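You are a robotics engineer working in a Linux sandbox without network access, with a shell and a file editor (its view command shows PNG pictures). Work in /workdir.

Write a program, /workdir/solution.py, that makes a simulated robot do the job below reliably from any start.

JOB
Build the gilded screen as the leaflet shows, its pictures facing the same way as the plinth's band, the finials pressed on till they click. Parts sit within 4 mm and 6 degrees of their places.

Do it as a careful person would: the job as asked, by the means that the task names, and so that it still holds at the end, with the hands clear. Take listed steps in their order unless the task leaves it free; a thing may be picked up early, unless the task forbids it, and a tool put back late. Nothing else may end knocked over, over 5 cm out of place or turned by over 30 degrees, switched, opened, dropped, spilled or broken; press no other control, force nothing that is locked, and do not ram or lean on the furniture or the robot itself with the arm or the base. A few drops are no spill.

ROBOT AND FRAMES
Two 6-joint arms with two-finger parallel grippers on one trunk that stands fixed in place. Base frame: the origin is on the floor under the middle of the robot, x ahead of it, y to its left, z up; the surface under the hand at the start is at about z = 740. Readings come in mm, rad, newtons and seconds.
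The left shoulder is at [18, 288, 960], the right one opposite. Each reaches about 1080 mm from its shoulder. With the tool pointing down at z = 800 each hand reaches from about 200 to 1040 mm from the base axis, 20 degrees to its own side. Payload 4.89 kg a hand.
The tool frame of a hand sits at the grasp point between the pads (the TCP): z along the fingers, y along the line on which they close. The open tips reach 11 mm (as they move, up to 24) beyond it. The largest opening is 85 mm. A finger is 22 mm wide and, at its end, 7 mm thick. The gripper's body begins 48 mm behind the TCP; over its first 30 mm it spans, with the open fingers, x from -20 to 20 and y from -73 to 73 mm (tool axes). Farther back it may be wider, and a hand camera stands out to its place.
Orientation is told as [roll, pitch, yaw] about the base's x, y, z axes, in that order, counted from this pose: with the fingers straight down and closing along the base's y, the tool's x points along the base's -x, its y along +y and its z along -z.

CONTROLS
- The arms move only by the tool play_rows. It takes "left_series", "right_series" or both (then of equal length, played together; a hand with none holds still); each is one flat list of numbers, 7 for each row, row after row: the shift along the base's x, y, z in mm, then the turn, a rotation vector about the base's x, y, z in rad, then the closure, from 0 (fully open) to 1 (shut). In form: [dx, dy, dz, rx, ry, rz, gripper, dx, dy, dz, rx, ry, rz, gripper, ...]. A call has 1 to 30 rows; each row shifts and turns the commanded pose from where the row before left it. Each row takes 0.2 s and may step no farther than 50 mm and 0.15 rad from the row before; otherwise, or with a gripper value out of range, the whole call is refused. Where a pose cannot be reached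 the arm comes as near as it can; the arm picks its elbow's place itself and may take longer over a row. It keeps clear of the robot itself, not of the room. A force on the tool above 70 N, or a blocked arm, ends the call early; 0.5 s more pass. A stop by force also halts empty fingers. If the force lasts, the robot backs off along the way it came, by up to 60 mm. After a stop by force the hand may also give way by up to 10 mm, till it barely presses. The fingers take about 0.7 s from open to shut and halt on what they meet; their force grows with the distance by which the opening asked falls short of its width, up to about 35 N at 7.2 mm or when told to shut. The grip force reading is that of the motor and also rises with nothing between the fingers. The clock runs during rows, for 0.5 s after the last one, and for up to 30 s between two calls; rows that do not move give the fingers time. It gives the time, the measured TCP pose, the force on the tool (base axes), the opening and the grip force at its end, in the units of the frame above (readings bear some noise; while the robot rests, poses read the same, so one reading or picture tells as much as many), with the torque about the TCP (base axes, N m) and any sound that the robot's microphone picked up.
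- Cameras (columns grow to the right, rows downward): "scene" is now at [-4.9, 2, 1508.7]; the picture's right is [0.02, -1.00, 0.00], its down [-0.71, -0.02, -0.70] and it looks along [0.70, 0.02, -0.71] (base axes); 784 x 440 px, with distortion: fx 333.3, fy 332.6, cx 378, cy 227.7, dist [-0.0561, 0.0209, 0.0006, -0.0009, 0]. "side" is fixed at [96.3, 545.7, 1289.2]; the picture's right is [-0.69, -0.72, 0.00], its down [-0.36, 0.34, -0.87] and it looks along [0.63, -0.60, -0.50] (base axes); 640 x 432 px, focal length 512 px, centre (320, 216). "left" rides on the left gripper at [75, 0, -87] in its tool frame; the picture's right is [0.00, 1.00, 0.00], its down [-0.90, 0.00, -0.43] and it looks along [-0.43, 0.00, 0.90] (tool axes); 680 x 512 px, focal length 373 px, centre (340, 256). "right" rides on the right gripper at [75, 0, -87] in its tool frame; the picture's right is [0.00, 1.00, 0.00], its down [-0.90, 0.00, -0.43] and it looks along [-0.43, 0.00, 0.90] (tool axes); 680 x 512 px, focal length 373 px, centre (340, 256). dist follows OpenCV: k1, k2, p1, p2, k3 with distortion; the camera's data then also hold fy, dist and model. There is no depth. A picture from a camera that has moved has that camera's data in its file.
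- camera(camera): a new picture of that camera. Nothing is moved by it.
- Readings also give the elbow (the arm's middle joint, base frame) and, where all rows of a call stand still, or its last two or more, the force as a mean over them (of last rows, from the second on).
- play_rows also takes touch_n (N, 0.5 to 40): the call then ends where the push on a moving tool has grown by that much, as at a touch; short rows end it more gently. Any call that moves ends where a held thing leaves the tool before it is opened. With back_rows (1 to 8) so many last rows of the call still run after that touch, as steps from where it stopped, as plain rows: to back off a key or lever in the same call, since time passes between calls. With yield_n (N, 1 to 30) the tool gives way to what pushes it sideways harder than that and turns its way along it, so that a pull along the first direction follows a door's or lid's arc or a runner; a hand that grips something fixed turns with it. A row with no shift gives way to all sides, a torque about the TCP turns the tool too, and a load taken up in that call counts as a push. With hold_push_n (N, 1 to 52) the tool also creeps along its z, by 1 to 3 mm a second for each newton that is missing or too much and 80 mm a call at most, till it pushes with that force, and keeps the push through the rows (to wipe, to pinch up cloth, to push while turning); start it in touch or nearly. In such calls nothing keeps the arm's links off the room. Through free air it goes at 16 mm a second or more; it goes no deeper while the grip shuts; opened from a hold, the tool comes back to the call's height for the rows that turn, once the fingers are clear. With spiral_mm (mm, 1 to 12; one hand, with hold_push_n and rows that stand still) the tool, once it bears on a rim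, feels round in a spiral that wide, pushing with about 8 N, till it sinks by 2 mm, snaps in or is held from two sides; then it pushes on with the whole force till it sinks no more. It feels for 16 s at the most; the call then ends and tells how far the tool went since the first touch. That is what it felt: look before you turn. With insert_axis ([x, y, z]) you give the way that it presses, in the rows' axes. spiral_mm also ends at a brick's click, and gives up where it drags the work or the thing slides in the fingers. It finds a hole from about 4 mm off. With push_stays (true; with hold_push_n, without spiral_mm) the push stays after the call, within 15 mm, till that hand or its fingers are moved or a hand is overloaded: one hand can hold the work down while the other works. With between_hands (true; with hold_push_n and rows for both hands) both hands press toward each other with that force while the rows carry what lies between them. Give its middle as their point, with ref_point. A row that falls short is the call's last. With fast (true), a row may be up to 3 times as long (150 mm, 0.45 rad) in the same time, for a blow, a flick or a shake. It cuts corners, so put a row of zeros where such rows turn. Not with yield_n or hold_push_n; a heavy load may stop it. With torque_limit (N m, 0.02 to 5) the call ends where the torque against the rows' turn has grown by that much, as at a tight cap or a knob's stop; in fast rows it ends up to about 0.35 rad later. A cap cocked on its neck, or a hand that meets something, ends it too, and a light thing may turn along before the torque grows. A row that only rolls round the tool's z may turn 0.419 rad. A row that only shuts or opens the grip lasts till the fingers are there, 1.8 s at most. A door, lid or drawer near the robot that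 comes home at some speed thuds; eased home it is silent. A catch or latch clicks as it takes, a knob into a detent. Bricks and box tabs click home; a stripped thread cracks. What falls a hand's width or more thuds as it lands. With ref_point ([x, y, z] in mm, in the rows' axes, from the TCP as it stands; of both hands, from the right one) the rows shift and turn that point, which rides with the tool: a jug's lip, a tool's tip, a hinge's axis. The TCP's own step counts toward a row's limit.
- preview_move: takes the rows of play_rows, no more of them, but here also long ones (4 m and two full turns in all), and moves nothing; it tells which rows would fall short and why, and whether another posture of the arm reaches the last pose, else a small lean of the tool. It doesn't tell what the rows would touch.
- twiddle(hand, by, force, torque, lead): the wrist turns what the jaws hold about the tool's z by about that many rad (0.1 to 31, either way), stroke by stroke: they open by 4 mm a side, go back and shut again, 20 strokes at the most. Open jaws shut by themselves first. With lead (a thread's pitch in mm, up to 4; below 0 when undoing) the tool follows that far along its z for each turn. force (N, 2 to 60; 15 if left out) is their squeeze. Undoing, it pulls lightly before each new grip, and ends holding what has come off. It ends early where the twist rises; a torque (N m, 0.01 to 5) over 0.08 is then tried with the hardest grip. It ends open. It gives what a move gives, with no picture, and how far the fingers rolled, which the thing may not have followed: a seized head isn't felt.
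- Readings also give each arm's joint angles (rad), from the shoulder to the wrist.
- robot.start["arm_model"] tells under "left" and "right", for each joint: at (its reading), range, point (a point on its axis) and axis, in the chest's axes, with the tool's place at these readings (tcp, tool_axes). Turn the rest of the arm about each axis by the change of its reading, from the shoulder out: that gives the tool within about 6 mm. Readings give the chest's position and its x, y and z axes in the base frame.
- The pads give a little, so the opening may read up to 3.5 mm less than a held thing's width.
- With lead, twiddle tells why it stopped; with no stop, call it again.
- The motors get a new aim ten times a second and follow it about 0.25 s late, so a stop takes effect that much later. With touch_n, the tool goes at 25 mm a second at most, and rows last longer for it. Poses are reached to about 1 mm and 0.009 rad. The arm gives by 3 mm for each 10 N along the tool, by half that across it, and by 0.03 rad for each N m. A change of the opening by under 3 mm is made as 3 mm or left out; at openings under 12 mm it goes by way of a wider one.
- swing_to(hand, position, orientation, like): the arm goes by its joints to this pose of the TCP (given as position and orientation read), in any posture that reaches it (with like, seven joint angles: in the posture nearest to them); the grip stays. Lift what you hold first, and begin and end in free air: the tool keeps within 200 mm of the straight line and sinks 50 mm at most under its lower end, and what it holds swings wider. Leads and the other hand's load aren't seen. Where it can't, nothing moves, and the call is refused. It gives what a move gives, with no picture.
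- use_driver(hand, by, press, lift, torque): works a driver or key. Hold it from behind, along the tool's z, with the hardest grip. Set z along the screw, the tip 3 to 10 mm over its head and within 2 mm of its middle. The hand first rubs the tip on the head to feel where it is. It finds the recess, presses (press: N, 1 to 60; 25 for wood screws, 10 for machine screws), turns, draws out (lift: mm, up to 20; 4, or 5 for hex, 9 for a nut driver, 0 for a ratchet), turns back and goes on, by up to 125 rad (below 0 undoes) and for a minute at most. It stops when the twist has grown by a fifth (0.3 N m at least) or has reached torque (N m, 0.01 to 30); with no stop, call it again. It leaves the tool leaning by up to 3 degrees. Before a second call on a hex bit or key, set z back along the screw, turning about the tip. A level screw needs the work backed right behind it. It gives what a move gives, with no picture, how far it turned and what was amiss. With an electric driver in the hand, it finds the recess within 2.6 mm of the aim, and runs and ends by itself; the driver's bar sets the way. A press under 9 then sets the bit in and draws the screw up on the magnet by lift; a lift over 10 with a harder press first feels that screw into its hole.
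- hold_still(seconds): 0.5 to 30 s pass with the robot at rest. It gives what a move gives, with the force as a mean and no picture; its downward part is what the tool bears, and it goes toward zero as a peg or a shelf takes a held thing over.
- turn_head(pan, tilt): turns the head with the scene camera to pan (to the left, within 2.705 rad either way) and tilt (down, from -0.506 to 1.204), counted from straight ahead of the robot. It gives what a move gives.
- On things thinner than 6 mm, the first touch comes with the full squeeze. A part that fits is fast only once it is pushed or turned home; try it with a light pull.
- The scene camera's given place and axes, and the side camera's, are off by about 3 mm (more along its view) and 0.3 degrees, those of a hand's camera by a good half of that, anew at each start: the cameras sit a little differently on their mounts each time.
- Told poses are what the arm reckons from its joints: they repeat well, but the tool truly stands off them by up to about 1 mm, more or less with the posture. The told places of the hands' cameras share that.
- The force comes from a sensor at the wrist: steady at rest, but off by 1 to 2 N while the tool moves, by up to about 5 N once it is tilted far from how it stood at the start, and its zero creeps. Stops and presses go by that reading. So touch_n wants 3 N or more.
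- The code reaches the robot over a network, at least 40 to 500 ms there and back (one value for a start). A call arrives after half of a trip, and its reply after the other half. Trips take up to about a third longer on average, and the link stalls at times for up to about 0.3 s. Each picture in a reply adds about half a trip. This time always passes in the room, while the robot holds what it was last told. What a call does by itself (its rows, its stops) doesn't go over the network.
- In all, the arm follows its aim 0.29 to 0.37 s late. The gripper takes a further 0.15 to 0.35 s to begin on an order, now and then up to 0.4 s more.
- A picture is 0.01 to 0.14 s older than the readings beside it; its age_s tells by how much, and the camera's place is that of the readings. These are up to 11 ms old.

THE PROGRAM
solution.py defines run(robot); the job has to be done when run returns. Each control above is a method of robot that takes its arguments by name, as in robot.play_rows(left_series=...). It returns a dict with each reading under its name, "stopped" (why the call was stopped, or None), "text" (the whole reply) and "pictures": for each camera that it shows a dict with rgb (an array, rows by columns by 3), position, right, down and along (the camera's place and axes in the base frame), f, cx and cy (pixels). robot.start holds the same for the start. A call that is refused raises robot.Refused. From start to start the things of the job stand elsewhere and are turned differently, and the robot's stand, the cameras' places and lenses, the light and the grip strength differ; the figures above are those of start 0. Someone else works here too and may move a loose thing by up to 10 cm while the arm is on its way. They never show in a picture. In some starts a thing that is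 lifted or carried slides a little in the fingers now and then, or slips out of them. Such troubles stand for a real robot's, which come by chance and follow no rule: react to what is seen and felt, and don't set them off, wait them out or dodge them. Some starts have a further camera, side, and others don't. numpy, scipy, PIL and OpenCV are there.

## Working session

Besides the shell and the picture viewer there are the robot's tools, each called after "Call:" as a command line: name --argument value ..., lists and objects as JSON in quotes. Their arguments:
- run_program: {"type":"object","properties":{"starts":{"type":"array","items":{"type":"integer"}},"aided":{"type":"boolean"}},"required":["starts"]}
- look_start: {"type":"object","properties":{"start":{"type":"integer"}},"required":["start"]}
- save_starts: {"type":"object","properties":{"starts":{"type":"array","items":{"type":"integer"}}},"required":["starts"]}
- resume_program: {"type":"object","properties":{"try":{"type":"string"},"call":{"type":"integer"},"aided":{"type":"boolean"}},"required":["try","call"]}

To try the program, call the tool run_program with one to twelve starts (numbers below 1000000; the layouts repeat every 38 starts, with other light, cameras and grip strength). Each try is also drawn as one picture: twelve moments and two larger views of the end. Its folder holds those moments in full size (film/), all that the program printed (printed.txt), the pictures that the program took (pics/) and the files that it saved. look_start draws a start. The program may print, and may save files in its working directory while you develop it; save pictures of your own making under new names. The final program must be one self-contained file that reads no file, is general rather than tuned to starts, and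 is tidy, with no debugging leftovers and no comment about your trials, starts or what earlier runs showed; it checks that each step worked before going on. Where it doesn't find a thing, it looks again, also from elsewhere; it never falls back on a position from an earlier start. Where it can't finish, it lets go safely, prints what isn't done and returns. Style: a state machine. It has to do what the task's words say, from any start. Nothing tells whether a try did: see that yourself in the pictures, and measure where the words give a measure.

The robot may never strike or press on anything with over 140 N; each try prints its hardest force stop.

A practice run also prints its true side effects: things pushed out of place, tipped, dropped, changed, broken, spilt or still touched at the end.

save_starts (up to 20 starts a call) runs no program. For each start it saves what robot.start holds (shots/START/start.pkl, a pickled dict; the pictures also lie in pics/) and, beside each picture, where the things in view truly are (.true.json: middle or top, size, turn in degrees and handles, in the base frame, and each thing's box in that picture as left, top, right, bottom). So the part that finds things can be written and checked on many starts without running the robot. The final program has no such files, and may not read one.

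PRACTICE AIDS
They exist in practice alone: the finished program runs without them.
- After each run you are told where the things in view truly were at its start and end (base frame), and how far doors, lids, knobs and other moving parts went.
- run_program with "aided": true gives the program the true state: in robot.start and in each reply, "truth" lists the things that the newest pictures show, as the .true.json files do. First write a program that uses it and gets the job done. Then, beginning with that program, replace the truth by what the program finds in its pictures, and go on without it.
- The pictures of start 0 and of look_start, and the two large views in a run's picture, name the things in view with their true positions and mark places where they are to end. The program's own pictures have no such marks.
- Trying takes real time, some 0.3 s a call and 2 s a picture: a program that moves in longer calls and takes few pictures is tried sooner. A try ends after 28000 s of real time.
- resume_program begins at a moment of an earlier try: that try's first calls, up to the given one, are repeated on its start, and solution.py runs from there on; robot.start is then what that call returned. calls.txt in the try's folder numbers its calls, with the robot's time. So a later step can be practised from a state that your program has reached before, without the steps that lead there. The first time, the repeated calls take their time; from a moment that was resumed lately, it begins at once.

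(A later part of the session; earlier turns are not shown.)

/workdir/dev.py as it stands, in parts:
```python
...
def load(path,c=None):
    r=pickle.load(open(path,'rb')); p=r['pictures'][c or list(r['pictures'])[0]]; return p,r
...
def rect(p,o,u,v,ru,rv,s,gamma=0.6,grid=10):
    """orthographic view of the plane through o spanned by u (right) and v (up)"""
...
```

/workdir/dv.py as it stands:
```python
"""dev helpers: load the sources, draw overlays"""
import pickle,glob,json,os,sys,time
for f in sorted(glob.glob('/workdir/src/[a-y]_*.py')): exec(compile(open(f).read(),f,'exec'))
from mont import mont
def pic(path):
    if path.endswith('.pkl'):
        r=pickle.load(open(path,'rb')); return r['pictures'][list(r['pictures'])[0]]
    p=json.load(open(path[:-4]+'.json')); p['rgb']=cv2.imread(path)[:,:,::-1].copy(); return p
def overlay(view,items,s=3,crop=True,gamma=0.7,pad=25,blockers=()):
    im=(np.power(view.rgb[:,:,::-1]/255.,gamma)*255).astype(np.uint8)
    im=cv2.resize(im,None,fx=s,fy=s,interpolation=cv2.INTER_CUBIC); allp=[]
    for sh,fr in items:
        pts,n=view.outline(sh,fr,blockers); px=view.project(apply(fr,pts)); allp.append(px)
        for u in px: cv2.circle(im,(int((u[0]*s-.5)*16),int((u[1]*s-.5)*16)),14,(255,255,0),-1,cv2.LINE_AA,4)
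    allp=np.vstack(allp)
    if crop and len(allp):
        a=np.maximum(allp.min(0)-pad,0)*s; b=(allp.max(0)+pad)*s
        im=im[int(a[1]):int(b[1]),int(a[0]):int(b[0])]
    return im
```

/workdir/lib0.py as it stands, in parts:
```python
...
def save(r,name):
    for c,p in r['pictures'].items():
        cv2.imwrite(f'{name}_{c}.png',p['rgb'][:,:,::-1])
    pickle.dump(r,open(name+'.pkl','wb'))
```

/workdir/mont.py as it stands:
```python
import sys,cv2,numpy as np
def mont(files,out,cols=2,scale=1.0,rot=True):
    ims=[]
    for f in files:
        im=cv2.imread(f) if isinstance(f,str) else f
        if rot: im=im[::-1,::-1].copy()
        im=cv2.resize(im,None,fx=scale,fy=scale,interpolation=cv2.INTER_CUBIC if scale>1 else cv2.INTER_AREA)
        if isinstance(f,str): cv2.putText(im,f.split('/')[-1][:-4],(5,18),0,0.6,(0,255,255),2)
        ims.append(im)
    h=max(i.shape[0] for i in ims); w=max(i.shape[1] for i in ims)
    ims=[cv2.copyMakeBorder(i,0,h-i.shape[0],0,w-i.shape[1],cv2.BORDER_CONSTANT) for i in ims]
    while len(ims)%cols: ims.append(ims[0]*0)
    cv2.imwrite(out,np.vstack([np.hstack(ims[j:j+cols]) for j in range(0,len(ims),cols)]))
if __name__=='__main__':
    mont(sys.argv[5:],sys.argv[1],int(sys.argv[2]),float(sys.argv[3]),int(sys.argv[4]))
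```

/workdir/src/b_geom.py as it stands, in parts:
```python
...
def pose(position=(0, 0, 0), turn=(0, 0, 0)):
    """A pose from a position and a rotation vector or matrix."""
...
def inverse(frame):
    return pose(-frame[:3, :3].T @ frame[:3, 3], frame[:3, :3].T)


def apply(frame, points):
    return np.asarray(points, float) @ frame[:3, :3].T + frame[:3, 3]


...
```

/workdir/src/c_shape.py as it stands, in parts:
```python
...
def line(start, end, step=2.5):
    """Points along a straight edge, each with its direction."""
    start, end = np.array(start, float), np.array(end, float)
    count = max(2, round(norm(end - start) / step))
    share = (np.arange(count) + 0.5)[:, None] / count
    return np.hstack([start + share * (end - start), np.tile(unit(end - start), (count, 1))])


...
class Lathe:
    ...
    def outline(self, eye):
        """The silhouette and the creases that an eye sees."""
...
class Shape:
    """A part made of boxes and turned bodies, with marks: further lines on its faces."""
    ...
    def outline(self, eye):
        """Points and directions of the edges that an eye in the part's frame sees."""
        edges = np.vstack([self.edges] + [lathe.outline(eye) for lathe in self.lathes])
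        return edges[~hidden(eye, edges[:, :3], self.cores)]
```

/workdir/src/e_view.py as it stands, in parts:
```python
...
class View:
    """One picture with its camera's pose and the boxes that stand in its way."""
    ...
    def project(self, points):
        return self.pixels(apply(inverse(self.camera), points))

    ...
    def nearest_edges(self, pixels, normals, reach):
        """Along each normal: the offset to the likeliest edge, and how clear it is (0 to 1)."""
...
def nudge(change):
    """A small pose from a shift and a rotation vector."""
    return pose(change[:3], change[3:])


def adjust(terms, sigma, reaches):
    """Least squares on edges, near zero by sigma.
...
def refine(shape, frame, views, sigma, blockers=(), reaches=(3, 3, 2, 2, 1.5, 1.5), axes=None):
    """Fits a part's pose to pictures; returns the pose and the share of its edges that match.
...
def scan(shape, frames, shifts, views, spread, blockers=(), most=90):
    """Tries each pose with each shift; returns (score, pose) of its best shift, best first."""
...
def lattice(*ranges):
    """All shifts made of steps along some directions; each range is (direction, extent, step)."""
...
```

View /workdir/v/a.png

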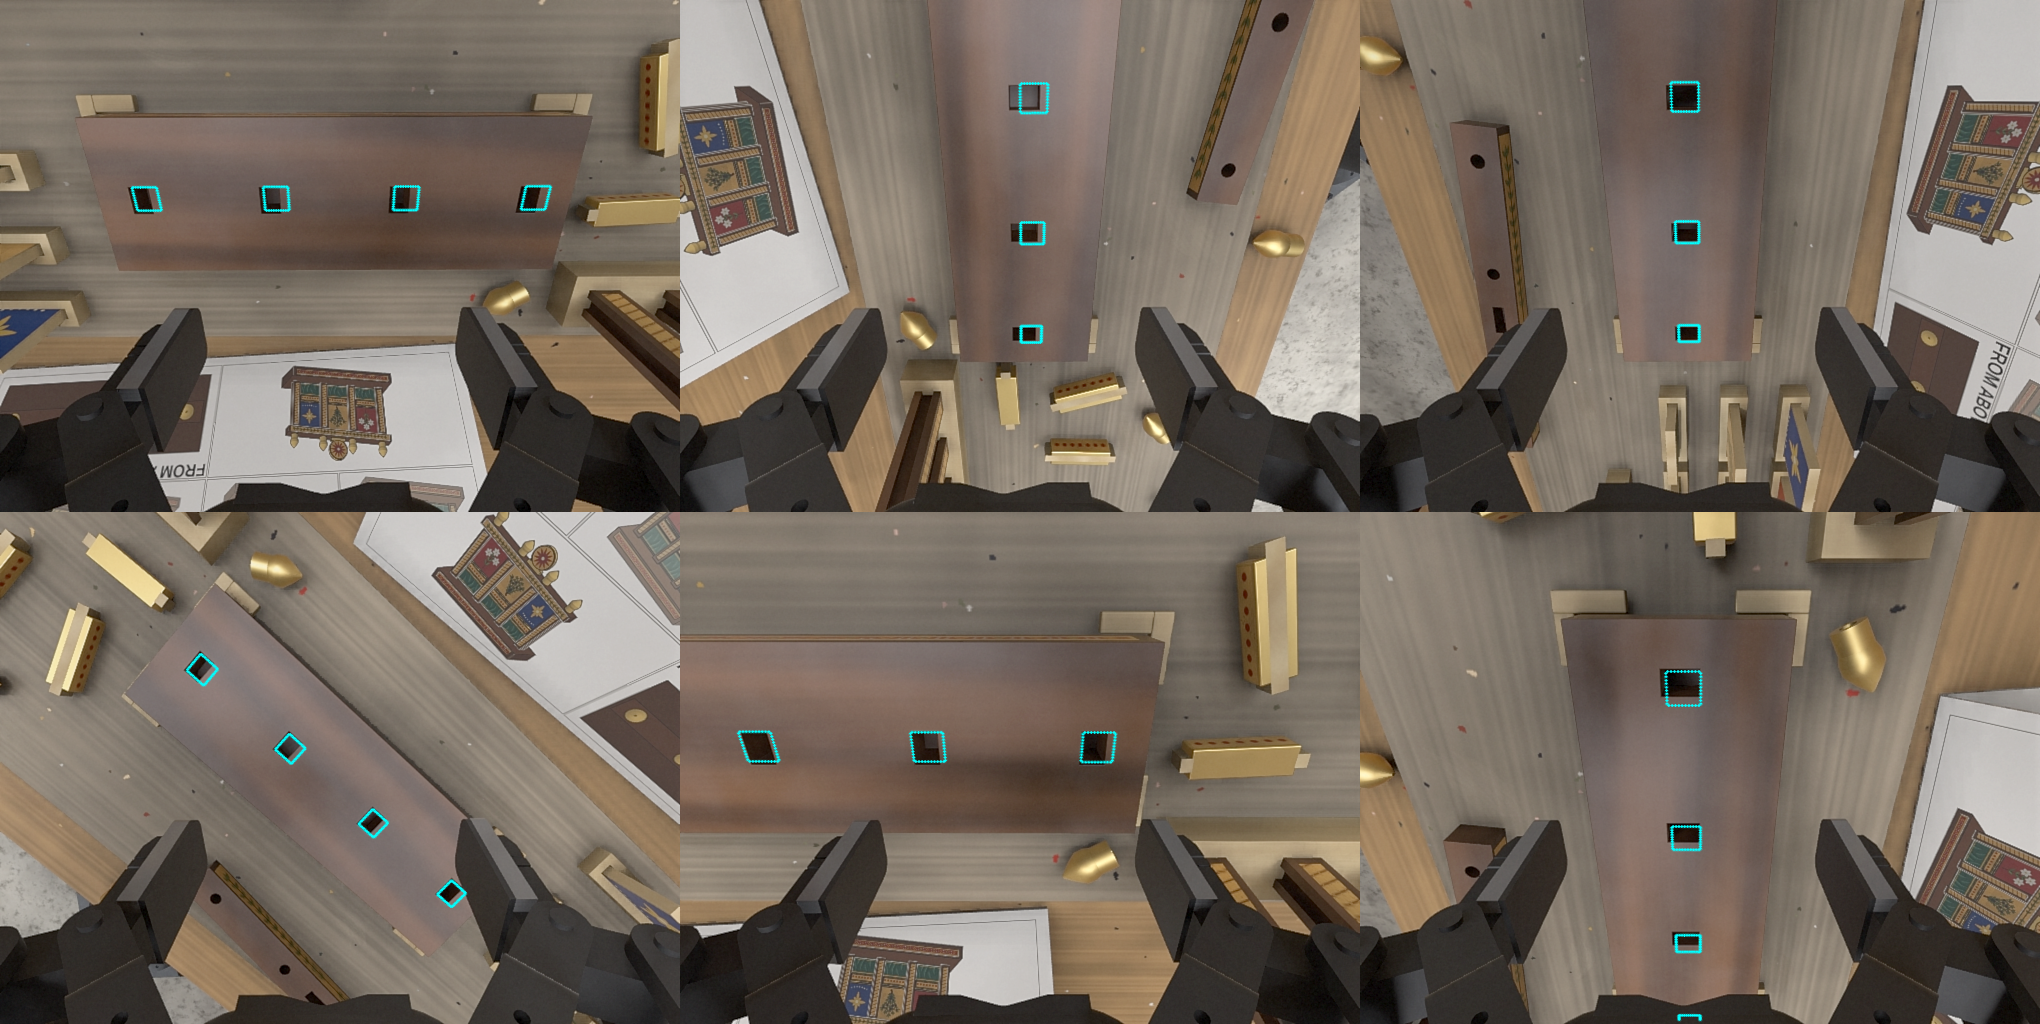

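```bash
cd /workdir; cat > t3.py <<'E'
from dv import *
D='runs/005_start0/'
vs=[View(pic(D+f'p{i}.pkl')) for i in range(8)]
def sq(y,h,z=0): 
    c=[(-h,y-h,z),(h,y-h,z),(h,y+h,z),(-h,y+h,z)]
    return np.vstack([line(c[i],c[(i+1)%4],1.5) for i in range(4)])
def mk(h,pitch,L=145,W=45,H=24): return Shape([box((-W,W),(-L,L),(-H,0))],marks=[sq(pitch*k,h) for k in(-1.5,-.5,.5,1.5)])
def mks(h,pitch): return Shape(marks=[sq(pitch*k,h) for k in(-1.5,-.5,.5,1.5)])
fr=pose((712,-46,783))
for h,pitch in [(6.75,80),(7,80),(7.25,80),(7.5,80),(7.75,80),(7.25,79.5),(7.25,80.5),(7.25,80)]:
    sh=mks(h,pitch)
    terms=[(v,sh,(),lambda x,v=v: inverse(v.told@nudge(x[6:]))@fr@nudge(x[:6])) for v in vs]
    x,m=adjust(terms,[10,10,10,.03,.03,.03,2,2,2,.004,.004,.004],(10,10,8,8,6,6,4,3,3,2,2,1.5,1.5))
    print(h,pitch,np.round((fr@nudge(x[:6]))[:3,3],2),np.round(x[3:6],4),np.round(x[6:9],2),np.round(x[9:],4),np.round(m[:,0]/m[:,1],2))
for v in vs: v.camera=v.told@nudge(x[6:])
fr=fr@nudge(x[:6])
for v in vs:
    f2,q=refine(sh,fr,[v],[3,3,3,1e-4,1e-4,.01]); print(np.round(f2[:3,3]-fr[:3,3],2),round(q,2))
np.save('cal005.npy',nudge(x[6:])); np.save('pl005.npy',fr)
import dev
def rp(v): return dict(position=v.eye,right=v.camera[:3,0],down=v.camera[:3,1],along=v.camera[:3,2],f=v.focal[0],cx=340,cy=256,rgb=v.rgb)
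cv2.imwrite('v/a.png',np.vstack([dev.rect(rp(vs[0]),fr[:3,3],-Y,X,(-170,170),(-65,65),5),dev.rect(rp(vs[7]),fr[:3,3]-45*X,-Y,Z,(-170,170),(-45,15),5)]))
E
python3 t3.py
```

```text
6.75 80 [713.78 -44.71 785.76] [-0.0004 -0.0019 -0.0097] [ 3.03  2.64 -1.58] [0.0026 0.0005 0.0075] [0.3  0.48 0.22 0.5  0.31 0.32 0.18 0.5 ]
7 80 [714.35 -44.76 783.56] [-0.0045  0.0018 -0.0025] [ 3.29  1.99 -1.87] [0.0042 0.0008 0.002 ] [0.45 0.48 0.5  0.51 0.41 0.41 0.31 0.44]
7.25 80 [714.11 -44.71 783.64] [-0.0038  0.0024 -0.0021] [ 2.58  2.05 -1.83] [0.0043 0.0043 0.0022] [0.46 0.43 0.49 0.43 0.46 0.44 0.31 0.44]
7.5 80 [713.86 -44.97 782.81] [-0.0008 -0.07   -0.0008] [ 2.43  1.82 -1.13] [0.004  0.0045 0.0021] [0.38 0.4  0.48 0.37 0.5  0.42 0.35 0.52]
7.75 80 [713.57 -45.12 783.15] [ 0.0013 -0.0551 -0.0005] [ 2.56  1.37 -1.28] [0.0013 0.0037 0.002 ] [0.32 0.42 0.45 0.3  0.49 0.41 0.32 0.5 ]
7.25 79.5 [713.93 -44.31 782.05] [-0.0096 -0.0129 -0.0033] [3.11 0.85 0.73] [0.0025 0.0013 0.0026] [0.42 0.41 0.41 0.38 0.43 0.43 0.27 0.4 ]
7.25 80.5 [714.11 -45.04 783.27] [-0.0001 -0.0136 -0.0007] [ 2.61  1.5  -2.49] [0.0019 0.004  0.002 ] [0.43 0.43 0.48 0.42 0.51 0.4  0.37 0.42]
7.25 80 [714.11 -44.71 783.64] [-0.0038  0.0024 -0.0021] [ 2.58  2.05 -1.83] [0.0043 0.0043 0.0022] [0.46 0.43 0.49 0.43 0.46 0.44 0.31 0.44]
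[ 0.15 -0.18 -0.3 ] 0.46
[-0.09  0.26 -0.34] 0.46
[0.18 0.14 0.16] 0.49
[-0.06 -0.49 -0.69] 0.44
[-0.17  0.32  0.53] 0.48
[-0.17  0.08  0.14] 0.44
[ 0.4   0.1  -1.09] 0.37
[ 0.09 -0.09 -0.07] 0.44
```

View /workdir/v/a.png

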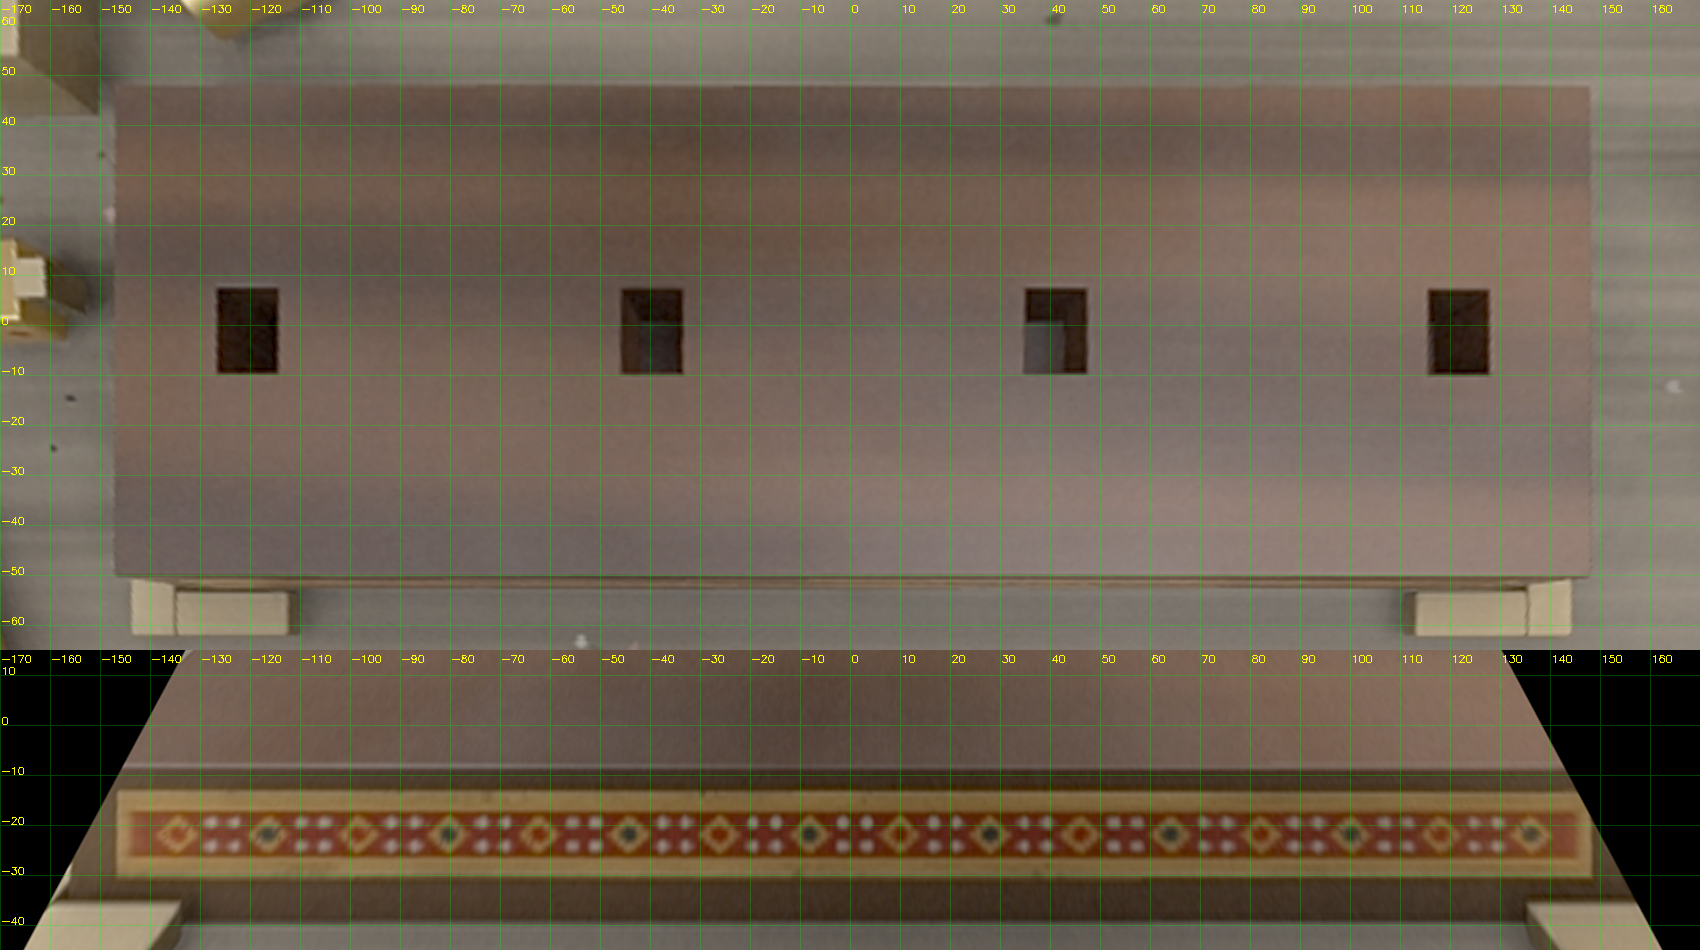

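```bash
cd /workdir; cat > t3.py <<'E'
from dv import *
D='runs/005_start0/'
vs=[View(pic(D+f'p{i}.pkl')) for i in range(8)]
def sq(y,a,b,z=0): 
    c=[(-a,y-b,z),(a,y-b,z),(a,y+b,z),(-a,y+b,z)]
    return np.vstack([line(c[i],c[(i+1)%4],1.5) for i in range(4)])
def mks(a,b,pitch): return Shape(marks=[sq(pitch*k,a,b) for k in(-1.5,-.5,.5,1.5)])
fr=pose((713,-45,783))
for a,b,pitch in [(8.5,6,80),(8.5,6,80.5),(8.5,6,81),(8.5,6,81.5),(8.3,5.8,81),(8.7,6.2,81),(8.5,6,81)]:
    sh=mks(a,b,pitch)
    terms=[(v,sh,(),lambda x,v=v: inverse(v.told@nudge(x[6:]))@fr@nudge(x[:6])) for v in vs]
    x,m=adjust(terms,[10,10,10,.03,.03,.03,2,2,2,.004,.004,.004],(10,10,8,8,6,6,4,3,3,2,2,1.5,1.5))
    print(a,b,pitch,np.round((fr@nudge(x[:6]))[:3,3],2),np.round(x[3:6],4),np.round(x[6:9],2),np.round(x[9:],4),np.round(m[:,0]/m[:,1],2),round(m[:,0].sum()/m[:,1].sum(),3))
for v in vs: v.camera=v.told@nudge(x[6:])
fr=fr@nudge(x[:6])
for v in vs:
    f2,q=refine(sh,fr,[v],[3,3,3,1e-4,1e-4,.01]); print(np.round(f2[:3,3]-fr[:3,3],2),round(q,2))
np.save('cal005.npy',nudge(x[6:])); np.save('pl005.npy',fr)
E
python3 t3.py
```

```text
8.5 6 80 [712.89 -45.49 784.56] [ 0.0013  0.0323 -0.0005] [ 2.82  2.49 -0.52] [0.0055 0.0028 0.0023] [0.94 0.64 0.71 0.93 0.43 0.37 0.43 0.96] 0.703
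8.5 6 80.5 [712.8  -45.49 784.15] [ 0.0012  0.0239 -0.0007] [ 2.78  2.31 -1.61] [0.0053 0.0029 0.0024] [0.96 0.76 0.85 0.93 0.43 0.4  0.42 0.96] 0.735
8.5 6 81 [712.73 -45.51 783.72] [ 0.0009  0.0136 -0.0008] [ 2.87  1.88 -2.61] [0.0038 0.0025 0.0024] [0.95 0.79 0.89 0.94 0.46 0.37 0.46 0.96] 0.745
8.5 6 81.5 [712.68 -45.44 783.3 ] [ 0.0002  0.0065 -0.001 ] [ 3.02  1.53 -3.64] [0.0025 0.002  0.0022] [0.93 0.82 0.85 0.93 0.59 0.51 0.65 0.95] 0.789
8.3 5.8 81 [712.72 -45.37 783.78] [ 0.0001 -0.0096 -0.0007] [ 2.14  1.99 -2.36] [0.0042 0.0052 0.0022] [0.84 0.78 0.79 0.87 0.53 0.38 0.44 0.83] 0.694
8.7 6.2 81 [712.68 -45.44 783.63] [ 0.0005  0.0415 -0.0013] [ 3.04  1.63 -2.76] [0.003  0.0019 0.0023] [0.93 0.84 0.87 0.89 0.43 0.34 0.41 0.94] 0.723
8.5 6 81 [712.73 -45.51 783.72] [ 0.0009  0.0136 -0.0008] [ 2.87  1.88 -2.61] [0.0038 0.0025 0.0024] [0.95 0.79 0.89 0.94 0.46 0.37 0.46 0.96] 0.745
[ 0.01 -0.05 -0.07] 0.92
[-0.05 -0.    0.68] 0.83
[ 0.12 -0.02 -0.01] 0.85
[ 0.01  0.05 -0.17] 0.92
[ 0.36  1.12 -0.86] 0.88
[-0.13  0.62 -1.23] 0.71
[ 0.21 -0.97 -0.55] 0.89
[ 0.01 -0.02 -0.02] 0.93
```

```bash
cd /workdir; sed -i 's/for a,b,pitch in .*/for a,b,pitch in [(8.5,6,82),(8.5,6,82.5),(8.5,6,83),(8.5,6,83.5),(8.5,6,84),(8.5,6,82)]:/; s/2,2,2,.004,.004,.004/5,5,5,.01,.01,.01/' t3.py; python3 t3.py
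```

```text
8.5 6 82 [712.53 -45.44 782.82] [ 0.0001 -0.0037 -0.0012] [ 3.19  0.78 -4.85] [-0.0001  0.0012  0.0022] [0.91 0.81 0.77 0.92 0.86 0.71 0.87 0.93] 0.851
8.5 6 82.5 [712.47 -45.55 782.46] [ 0.0001 -0.0112 -0.0008] [ 2.27  0.41 -5.59] [-0.0013  0.0047  0.002 ] [0.87 0.8  0.66 0.87 0.69 0.65 0.66 0.9 ] 0.771
8.5 6 83 [712.45 -46.   782.34] [ 0.002  -0.0134  0.0005] [ 1.69  0.02 -6.4 ] [-0.0033  0.0073  0.0017] [0.74 0.8  0.49 0.78 0.63 0.58 0.45 0.82] 0.671
8.5 6 83.5 [712.12 -45.82 781.47] [ 0.0009 -0.0219  0.0012] [ 3.46 -1.13 -8.21] [-0.0063  0.0003  0.0003] [0.83 0.72 0.39 0.84 0.4  0.29 0.38 0.85] 0.605
8.5 6 84 [712.4  -45.59 781.44] [-0.003  -0.0273 -0.0008] [ 1.93 -0.4  -9.11] [-0.0046  0.0056  0.0005] [0.75 0.76 0.43 0.71 0.33 0.27 0.38 0.83] 0.57
8.5 6 82 [712.53 -45.44 782.82] [ 0.0001 -0.0037 -0.0012] [ 3.19  0.78 -4.85] [-0.0001  0.0012  0.0022] [0.91 0.81 0.77 0.92 0.86 0.71 0.87 0.93] 0.851
[-0.04 -0.16 -0.09] 0.9
[-0.06 -0.67  1.18] 0.81
[0.35 0.51 0.19] 0.83
[-0.06 -0.12 -0.13] 0.9
[-0.05  0.18  0.09] 0.82
[-0.05 -0.01 -0.12] 0.69
[-0.09 -0.01  0.18] 0.83
[-0.07 -0.04  0.1 ] 0.91
```

```bash
cd /workdir; cat >> dv.py <<'E'
import dev
def rp(v): return dict(position=v.eye,right=v.camera[:3,0],down=v.camera[:3,1],along=v.camera[:3,2],f=v.focal[0],cx=340,cy=256,rgb=v.rgb)
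def toolpose(r,side): return pose(r[side+'_position'],Rotation.from_euler('xyz',r[side+'_orientation']).as_matrix()@np.diag([-1.,1,-1]))
def rct(v,F,o,u,w,ru,rv,s,gamma=0.6,grid=10): return dev.rect(rp(v),apply(F,o),F[:3,:3]@u,F[:3,:3]@w,ru,rv,s,gamma,grid)
E
cat > t4.py <<'E'
from dv import *
D='runs/005_start0/'; cal=np.load('cal005.npy'); pl=np.load('pl005.npy')
def V(n):
    r=pickle.load(open(D+n+'.pkl','rb')); return View(r['pictures']['left'],cal),toolpose(r,'left')
v,T=V('p4'); print(np.round(inverse(T)@v.told,4)); print(np.round(inverse(T)@v.camera,4))
ims=[rct(v,T,(0,42.6,0),X,-Z,(-20,20),(-20,35),12,0.4,5),rct(v,T,(0,-42.6,0),X,-Z,(-20,20),(-20,35),12,0.4,5),rct(v,T,(11,0,0),Y,-Z,(30,70),(-20,35),12,0.4,5),rct(v,T,(11,0,0),Y,-Z,(-70,-30),(-20,35),12,0.4,5)]
a=np.hstack(ims)
v,T=V('p0'); b=rct(v,pl,(0,0,0),-Y,X,(-160,160),(-55,55),6)
cv2.imwrite('v/a.png',np.vstack([a,b[:,:a.shape[1]]]))
E
python3 t4.py
```

```text
[[-1.30000e-03 -9.02900e-01 -4.29800e-01  7.59879e+01]
 [ 1.00000e+00 -1.50000e-03  2.00000e-04 -4.86300e-01]
 [-8.00000e-04 -4.29800e-01  9.02900e-01 -8.76227e+01]
 [ 0.00000e+00  0.00000e+00  0.00000e+00  1.00000e+00]]
[[-2.80000e-03 -9.02900e-01 -4.29900e-01  7.73691e+01]
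 [ 1.00000e+00 -3.80000e-03  1.40000e-03  2.70610e+00]
 [-2.90000e-03 -4.29900e-01  9.02900e-01 -9.23398e+01]
 [ 0.00000e+00  0.00000e+00  0.00000e+00  1.00000e+00]]
```

View /workdir/v/a.png

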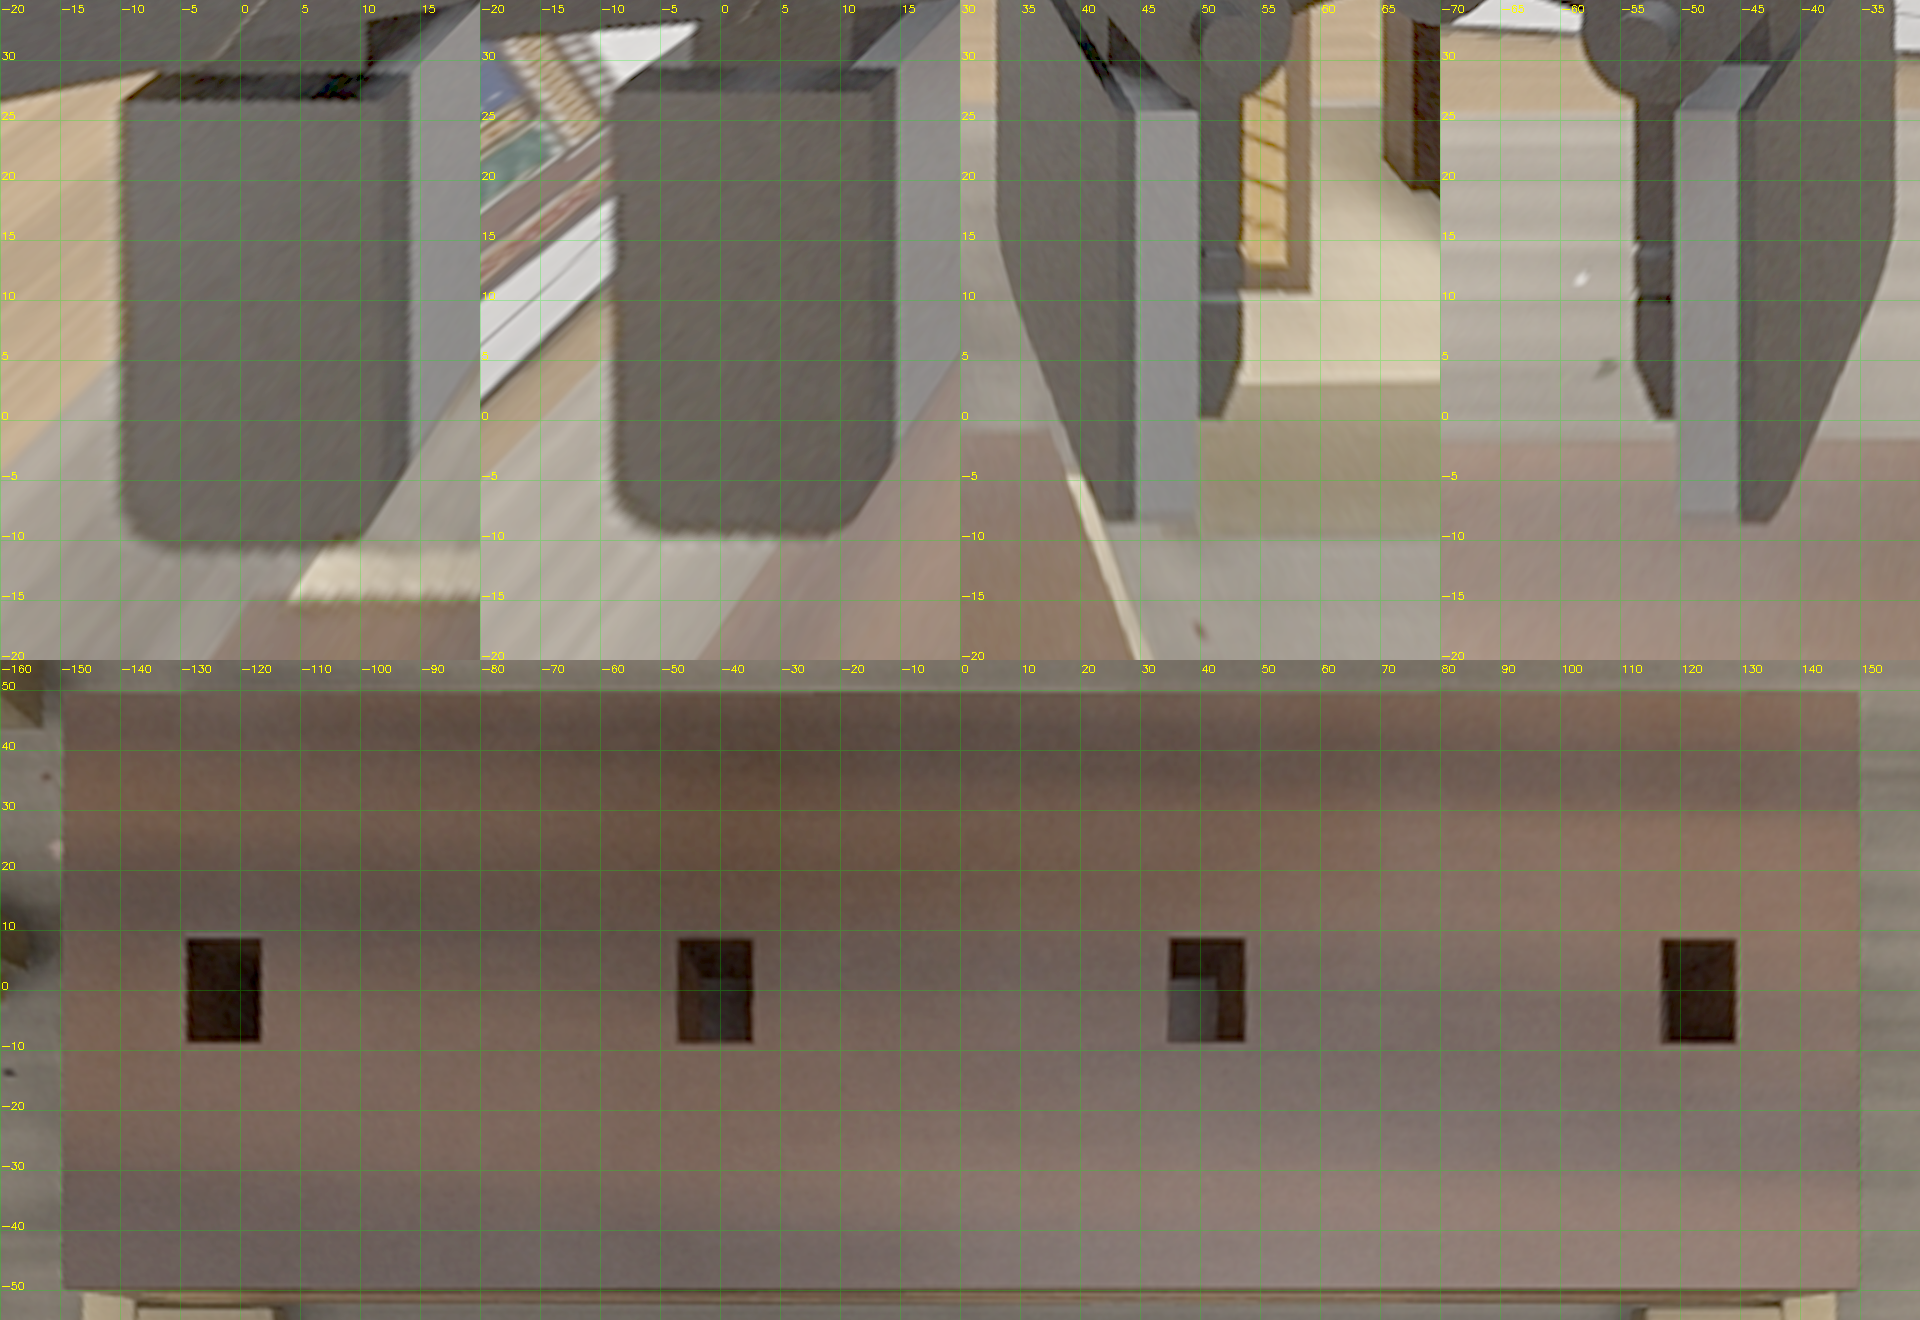

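```bash
cd /workdir; cat > t5.py <<'E'
from dv import *
def pads(w,tip=11.0,far=-10.9,near=11.0,a=1.3,b=6.6,L=37.5,r=4.0):
    g={}
    for s in(-1,1):
        h=w/2
        for k,l in dict(far=line((far,s*h,tip-L+2),(far,s*h,tip-5),1.5),tip=line((-6,s*h,tip),(6,s*h,tip),1.5),
            a=line((near,s*(h+a),tip-L+2),(near,s*(h+a),tip-5),1.5),b=line((near,s*(h+b),tip-L+2),(near,s*(h+b),tip-5),1.5),
            corner=line((near-r+.66*r,s*(h+.5),tip-r+.75*r),(near-r+.66*r,s*(h+b-.7),tip-r+.75*r),0.7),
            top=line((near,s*(h+a+.5),tip-L),(near,s*(h+b-.5),tip-L),0.7),
            top2=line((-9,s*h,tip-L),(9,s*h,tip-L),2)).items(): g.setdefault(k,[]).append(l)
    return {k:np.vstack(v) for k,v in g.items()}
data=[]
for i in range(38):
    s=pickle.load(open(f'shots/{i}/start.pkl','rb'))
    for side in('left','right'): data.append((View(s['pictures'][side]),toolpose(s,side),s[side+'_width']))
def run(**kw):
    xs=[];res={};qs=[]
    for v,T,w in data:
        g=pads(85.2,**kw); sh=Shape(marks=list(g.values()))
        v.camera=v.told
        r=scan(sh,[T],lattice((v.told[:3,0],6,.5),(v.told[:3,1],6,.5),(v.told[:3,2],9,1)),[v],1)
        c0=pose(-v.told[:3,:3].T@(r[0][1][:3,3]-T[:3,3]))
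        x,m=adjust([(v,sh,(),lambda x: inverse(v.told@c0@nudge(x))@T)],[3,3,3,.002,.002,.002],(3,3,2,2,1.5,1.5))
        c=c0@nudge(x); v.camera=v.told@c; xs.append([*c[:3,3],*x[3:]]); qs.append(m[0,0]/m[0,1])
        for k,e in g.items():
            p,n=v.outline(Shape(marks=[e]),T); 
            n=n*np.sign((n*(v.project(apply(T,p+ {'far':X,'tip':Z,'corner':Z,'top':Z,'top2':Z}.get(k,0*X)+(k in'ab')*np.sign(p[:,1:2])*Y))-v.project(apply(T,p)))).sum(1))[:,None]
            o,cl=v.nearest_edges(v.project(apply(T,p)),n,3); res.setdefault(k,[]).append((np.median(o),np.median(cl)))
    xs=np.array(xs); print(kw,'mean',np.round(xs.mean(0),4),'sd',np.round(xs.std(0),4),'q',np.round(np.percentile(qs,[0,10,50]),2))
    print({k:(np.round(np.median(np.array(v),0),2).tolist(),round(float(np.std(np.array(v)[:,0])),2)) for k,v in res.items()}); print(np.round(xs[0],3))
    return sh
if __name__=='__main__':
    sh=run()
    mont([overlay(v,[(sh,T)],3,gamma=.5) for v,T,w in data[:3]],'v/a.png',1,1,False)
E
time python3 t5.py
```

```text
{} mean [-7.270e-02  2.013e-01  8.090e-02 -2.000e-04 -2.000e-04 -5.000e-04] sd [1.2541e+00 1.0416e+00 2.1396e+00 3.0000e-04 6.0000e-04 1.1000e-03] q [0.75 0.8  0.83]
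{'far': ([0.04, 0.99], 0.16), 'tip': ([-0.26, 0.99], 0.21), 'a': ([0.15, 0.98], 0.18), 'b': ([-0.13, 0.99], 0.09), 'corner': ([-1.52, 0.98], 0.32), 'top': ([-0.21, 0.91], 0.23), 'top2': ([0.23, 0.96], 0.19)}
[ 3.084e+00  1.787e+00 -3.939e+00 -0.000e+00  1.000e-03  1.000e-03]
real	0m9.653s
user	0m7.848s
sys	0m1.856s
```

View /workdir/v/a.png

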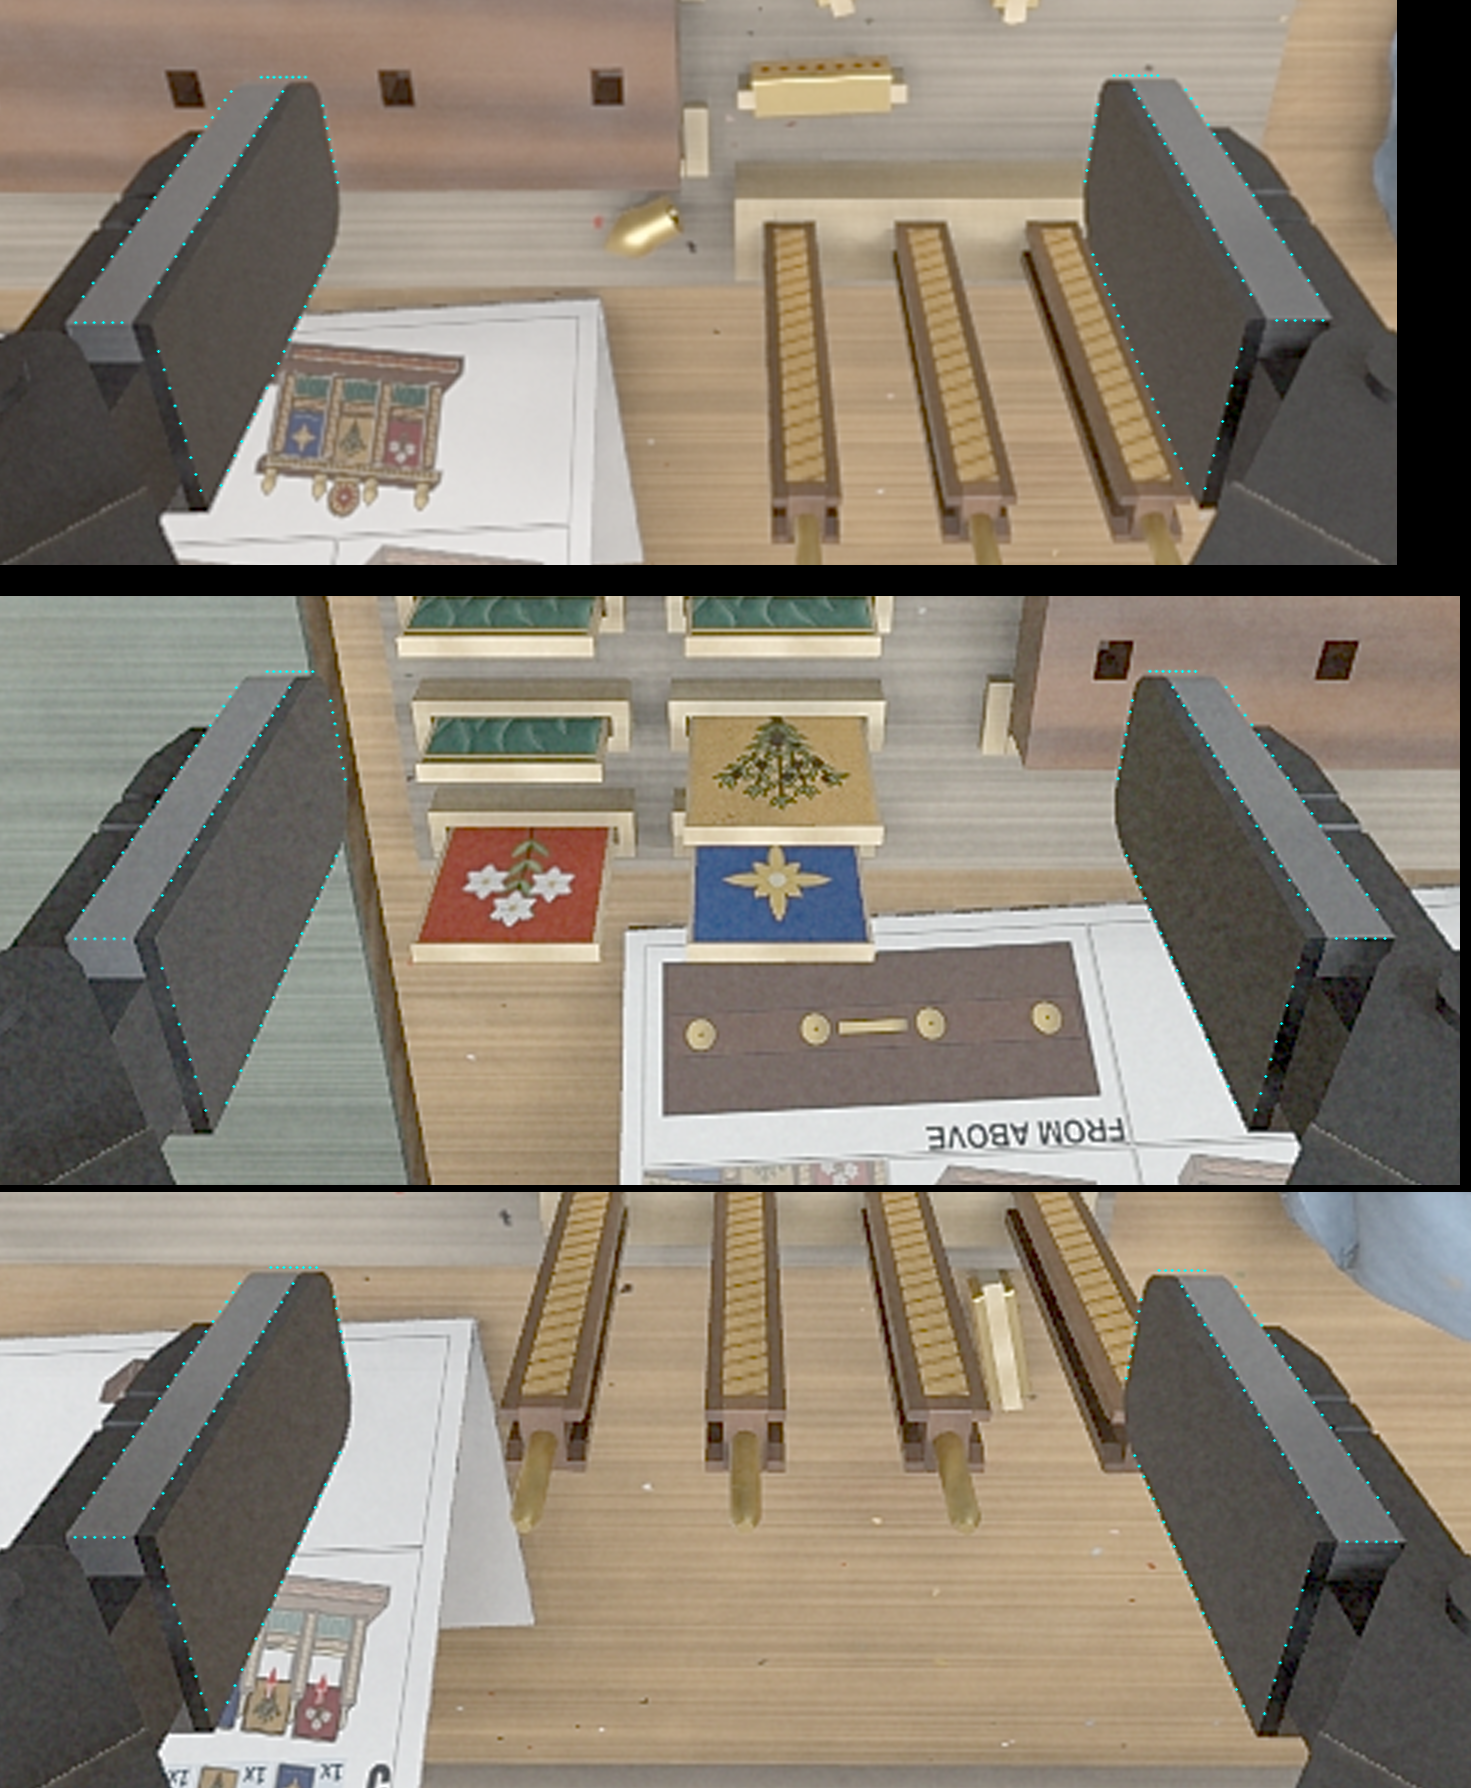

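```bash
cd /workdir; cat > t6.py <<'E'
from dv import *
cal={'left':nudge(np.array([3.1,1.5,-4.1,0,.001,.0015]))}
def V(n,c='left'):
    return View(pic('runs/'+n+'.pkl'),cal[c])
I=np.eye(4)
if __name__=='__main__':
    v=V('004_start0/c1')
    a=rct(v,I,(783,0,0),-Y,Z,(-235,-120),(745,945),5.5)
    v=V('005_start0/post1')
    b=rct(v,I,(794,150,906),X,Y,(-18,18),(-18,18),14,0.45,2)
    v=V('004_start0/c2')
    c=rct(v,I,(794,205,906),X,Y,(-18,18),(-18,18),14,0.45,2)
    v=V('005_start0/rail0')
    d=rct(v,I,(659,238,768),X,Y,(-42,42),(-15,15),10,0.7,5)
    v=V('005_start0/rail1')
    e=rct(v,I,(659,247,760),X,Z,(-42,42),(-12,12),10,0.7,5)
    v=V('004_start0/c5')
    F=pose((558,330,763),Z*np.radians(111))
    f=rct(v,F,(0,0,0),X,Y,(-25,25),(-25,25),11,0.7,5)
    im=np.zeros((1100,633+504+840,3),np.uint8)
    def put(i,x,y): im[y:y+i.shape[0],x:x+i.shape[1]]=i
    put(a,0,0);put(b,633,0);put(c,633,510);put(d,1137,0);put(e,1137,300);put(f,1137,545)
    cv2.imwrite('v/a.png',im)
E
python3 t6.py
```

```text
(no output)
```

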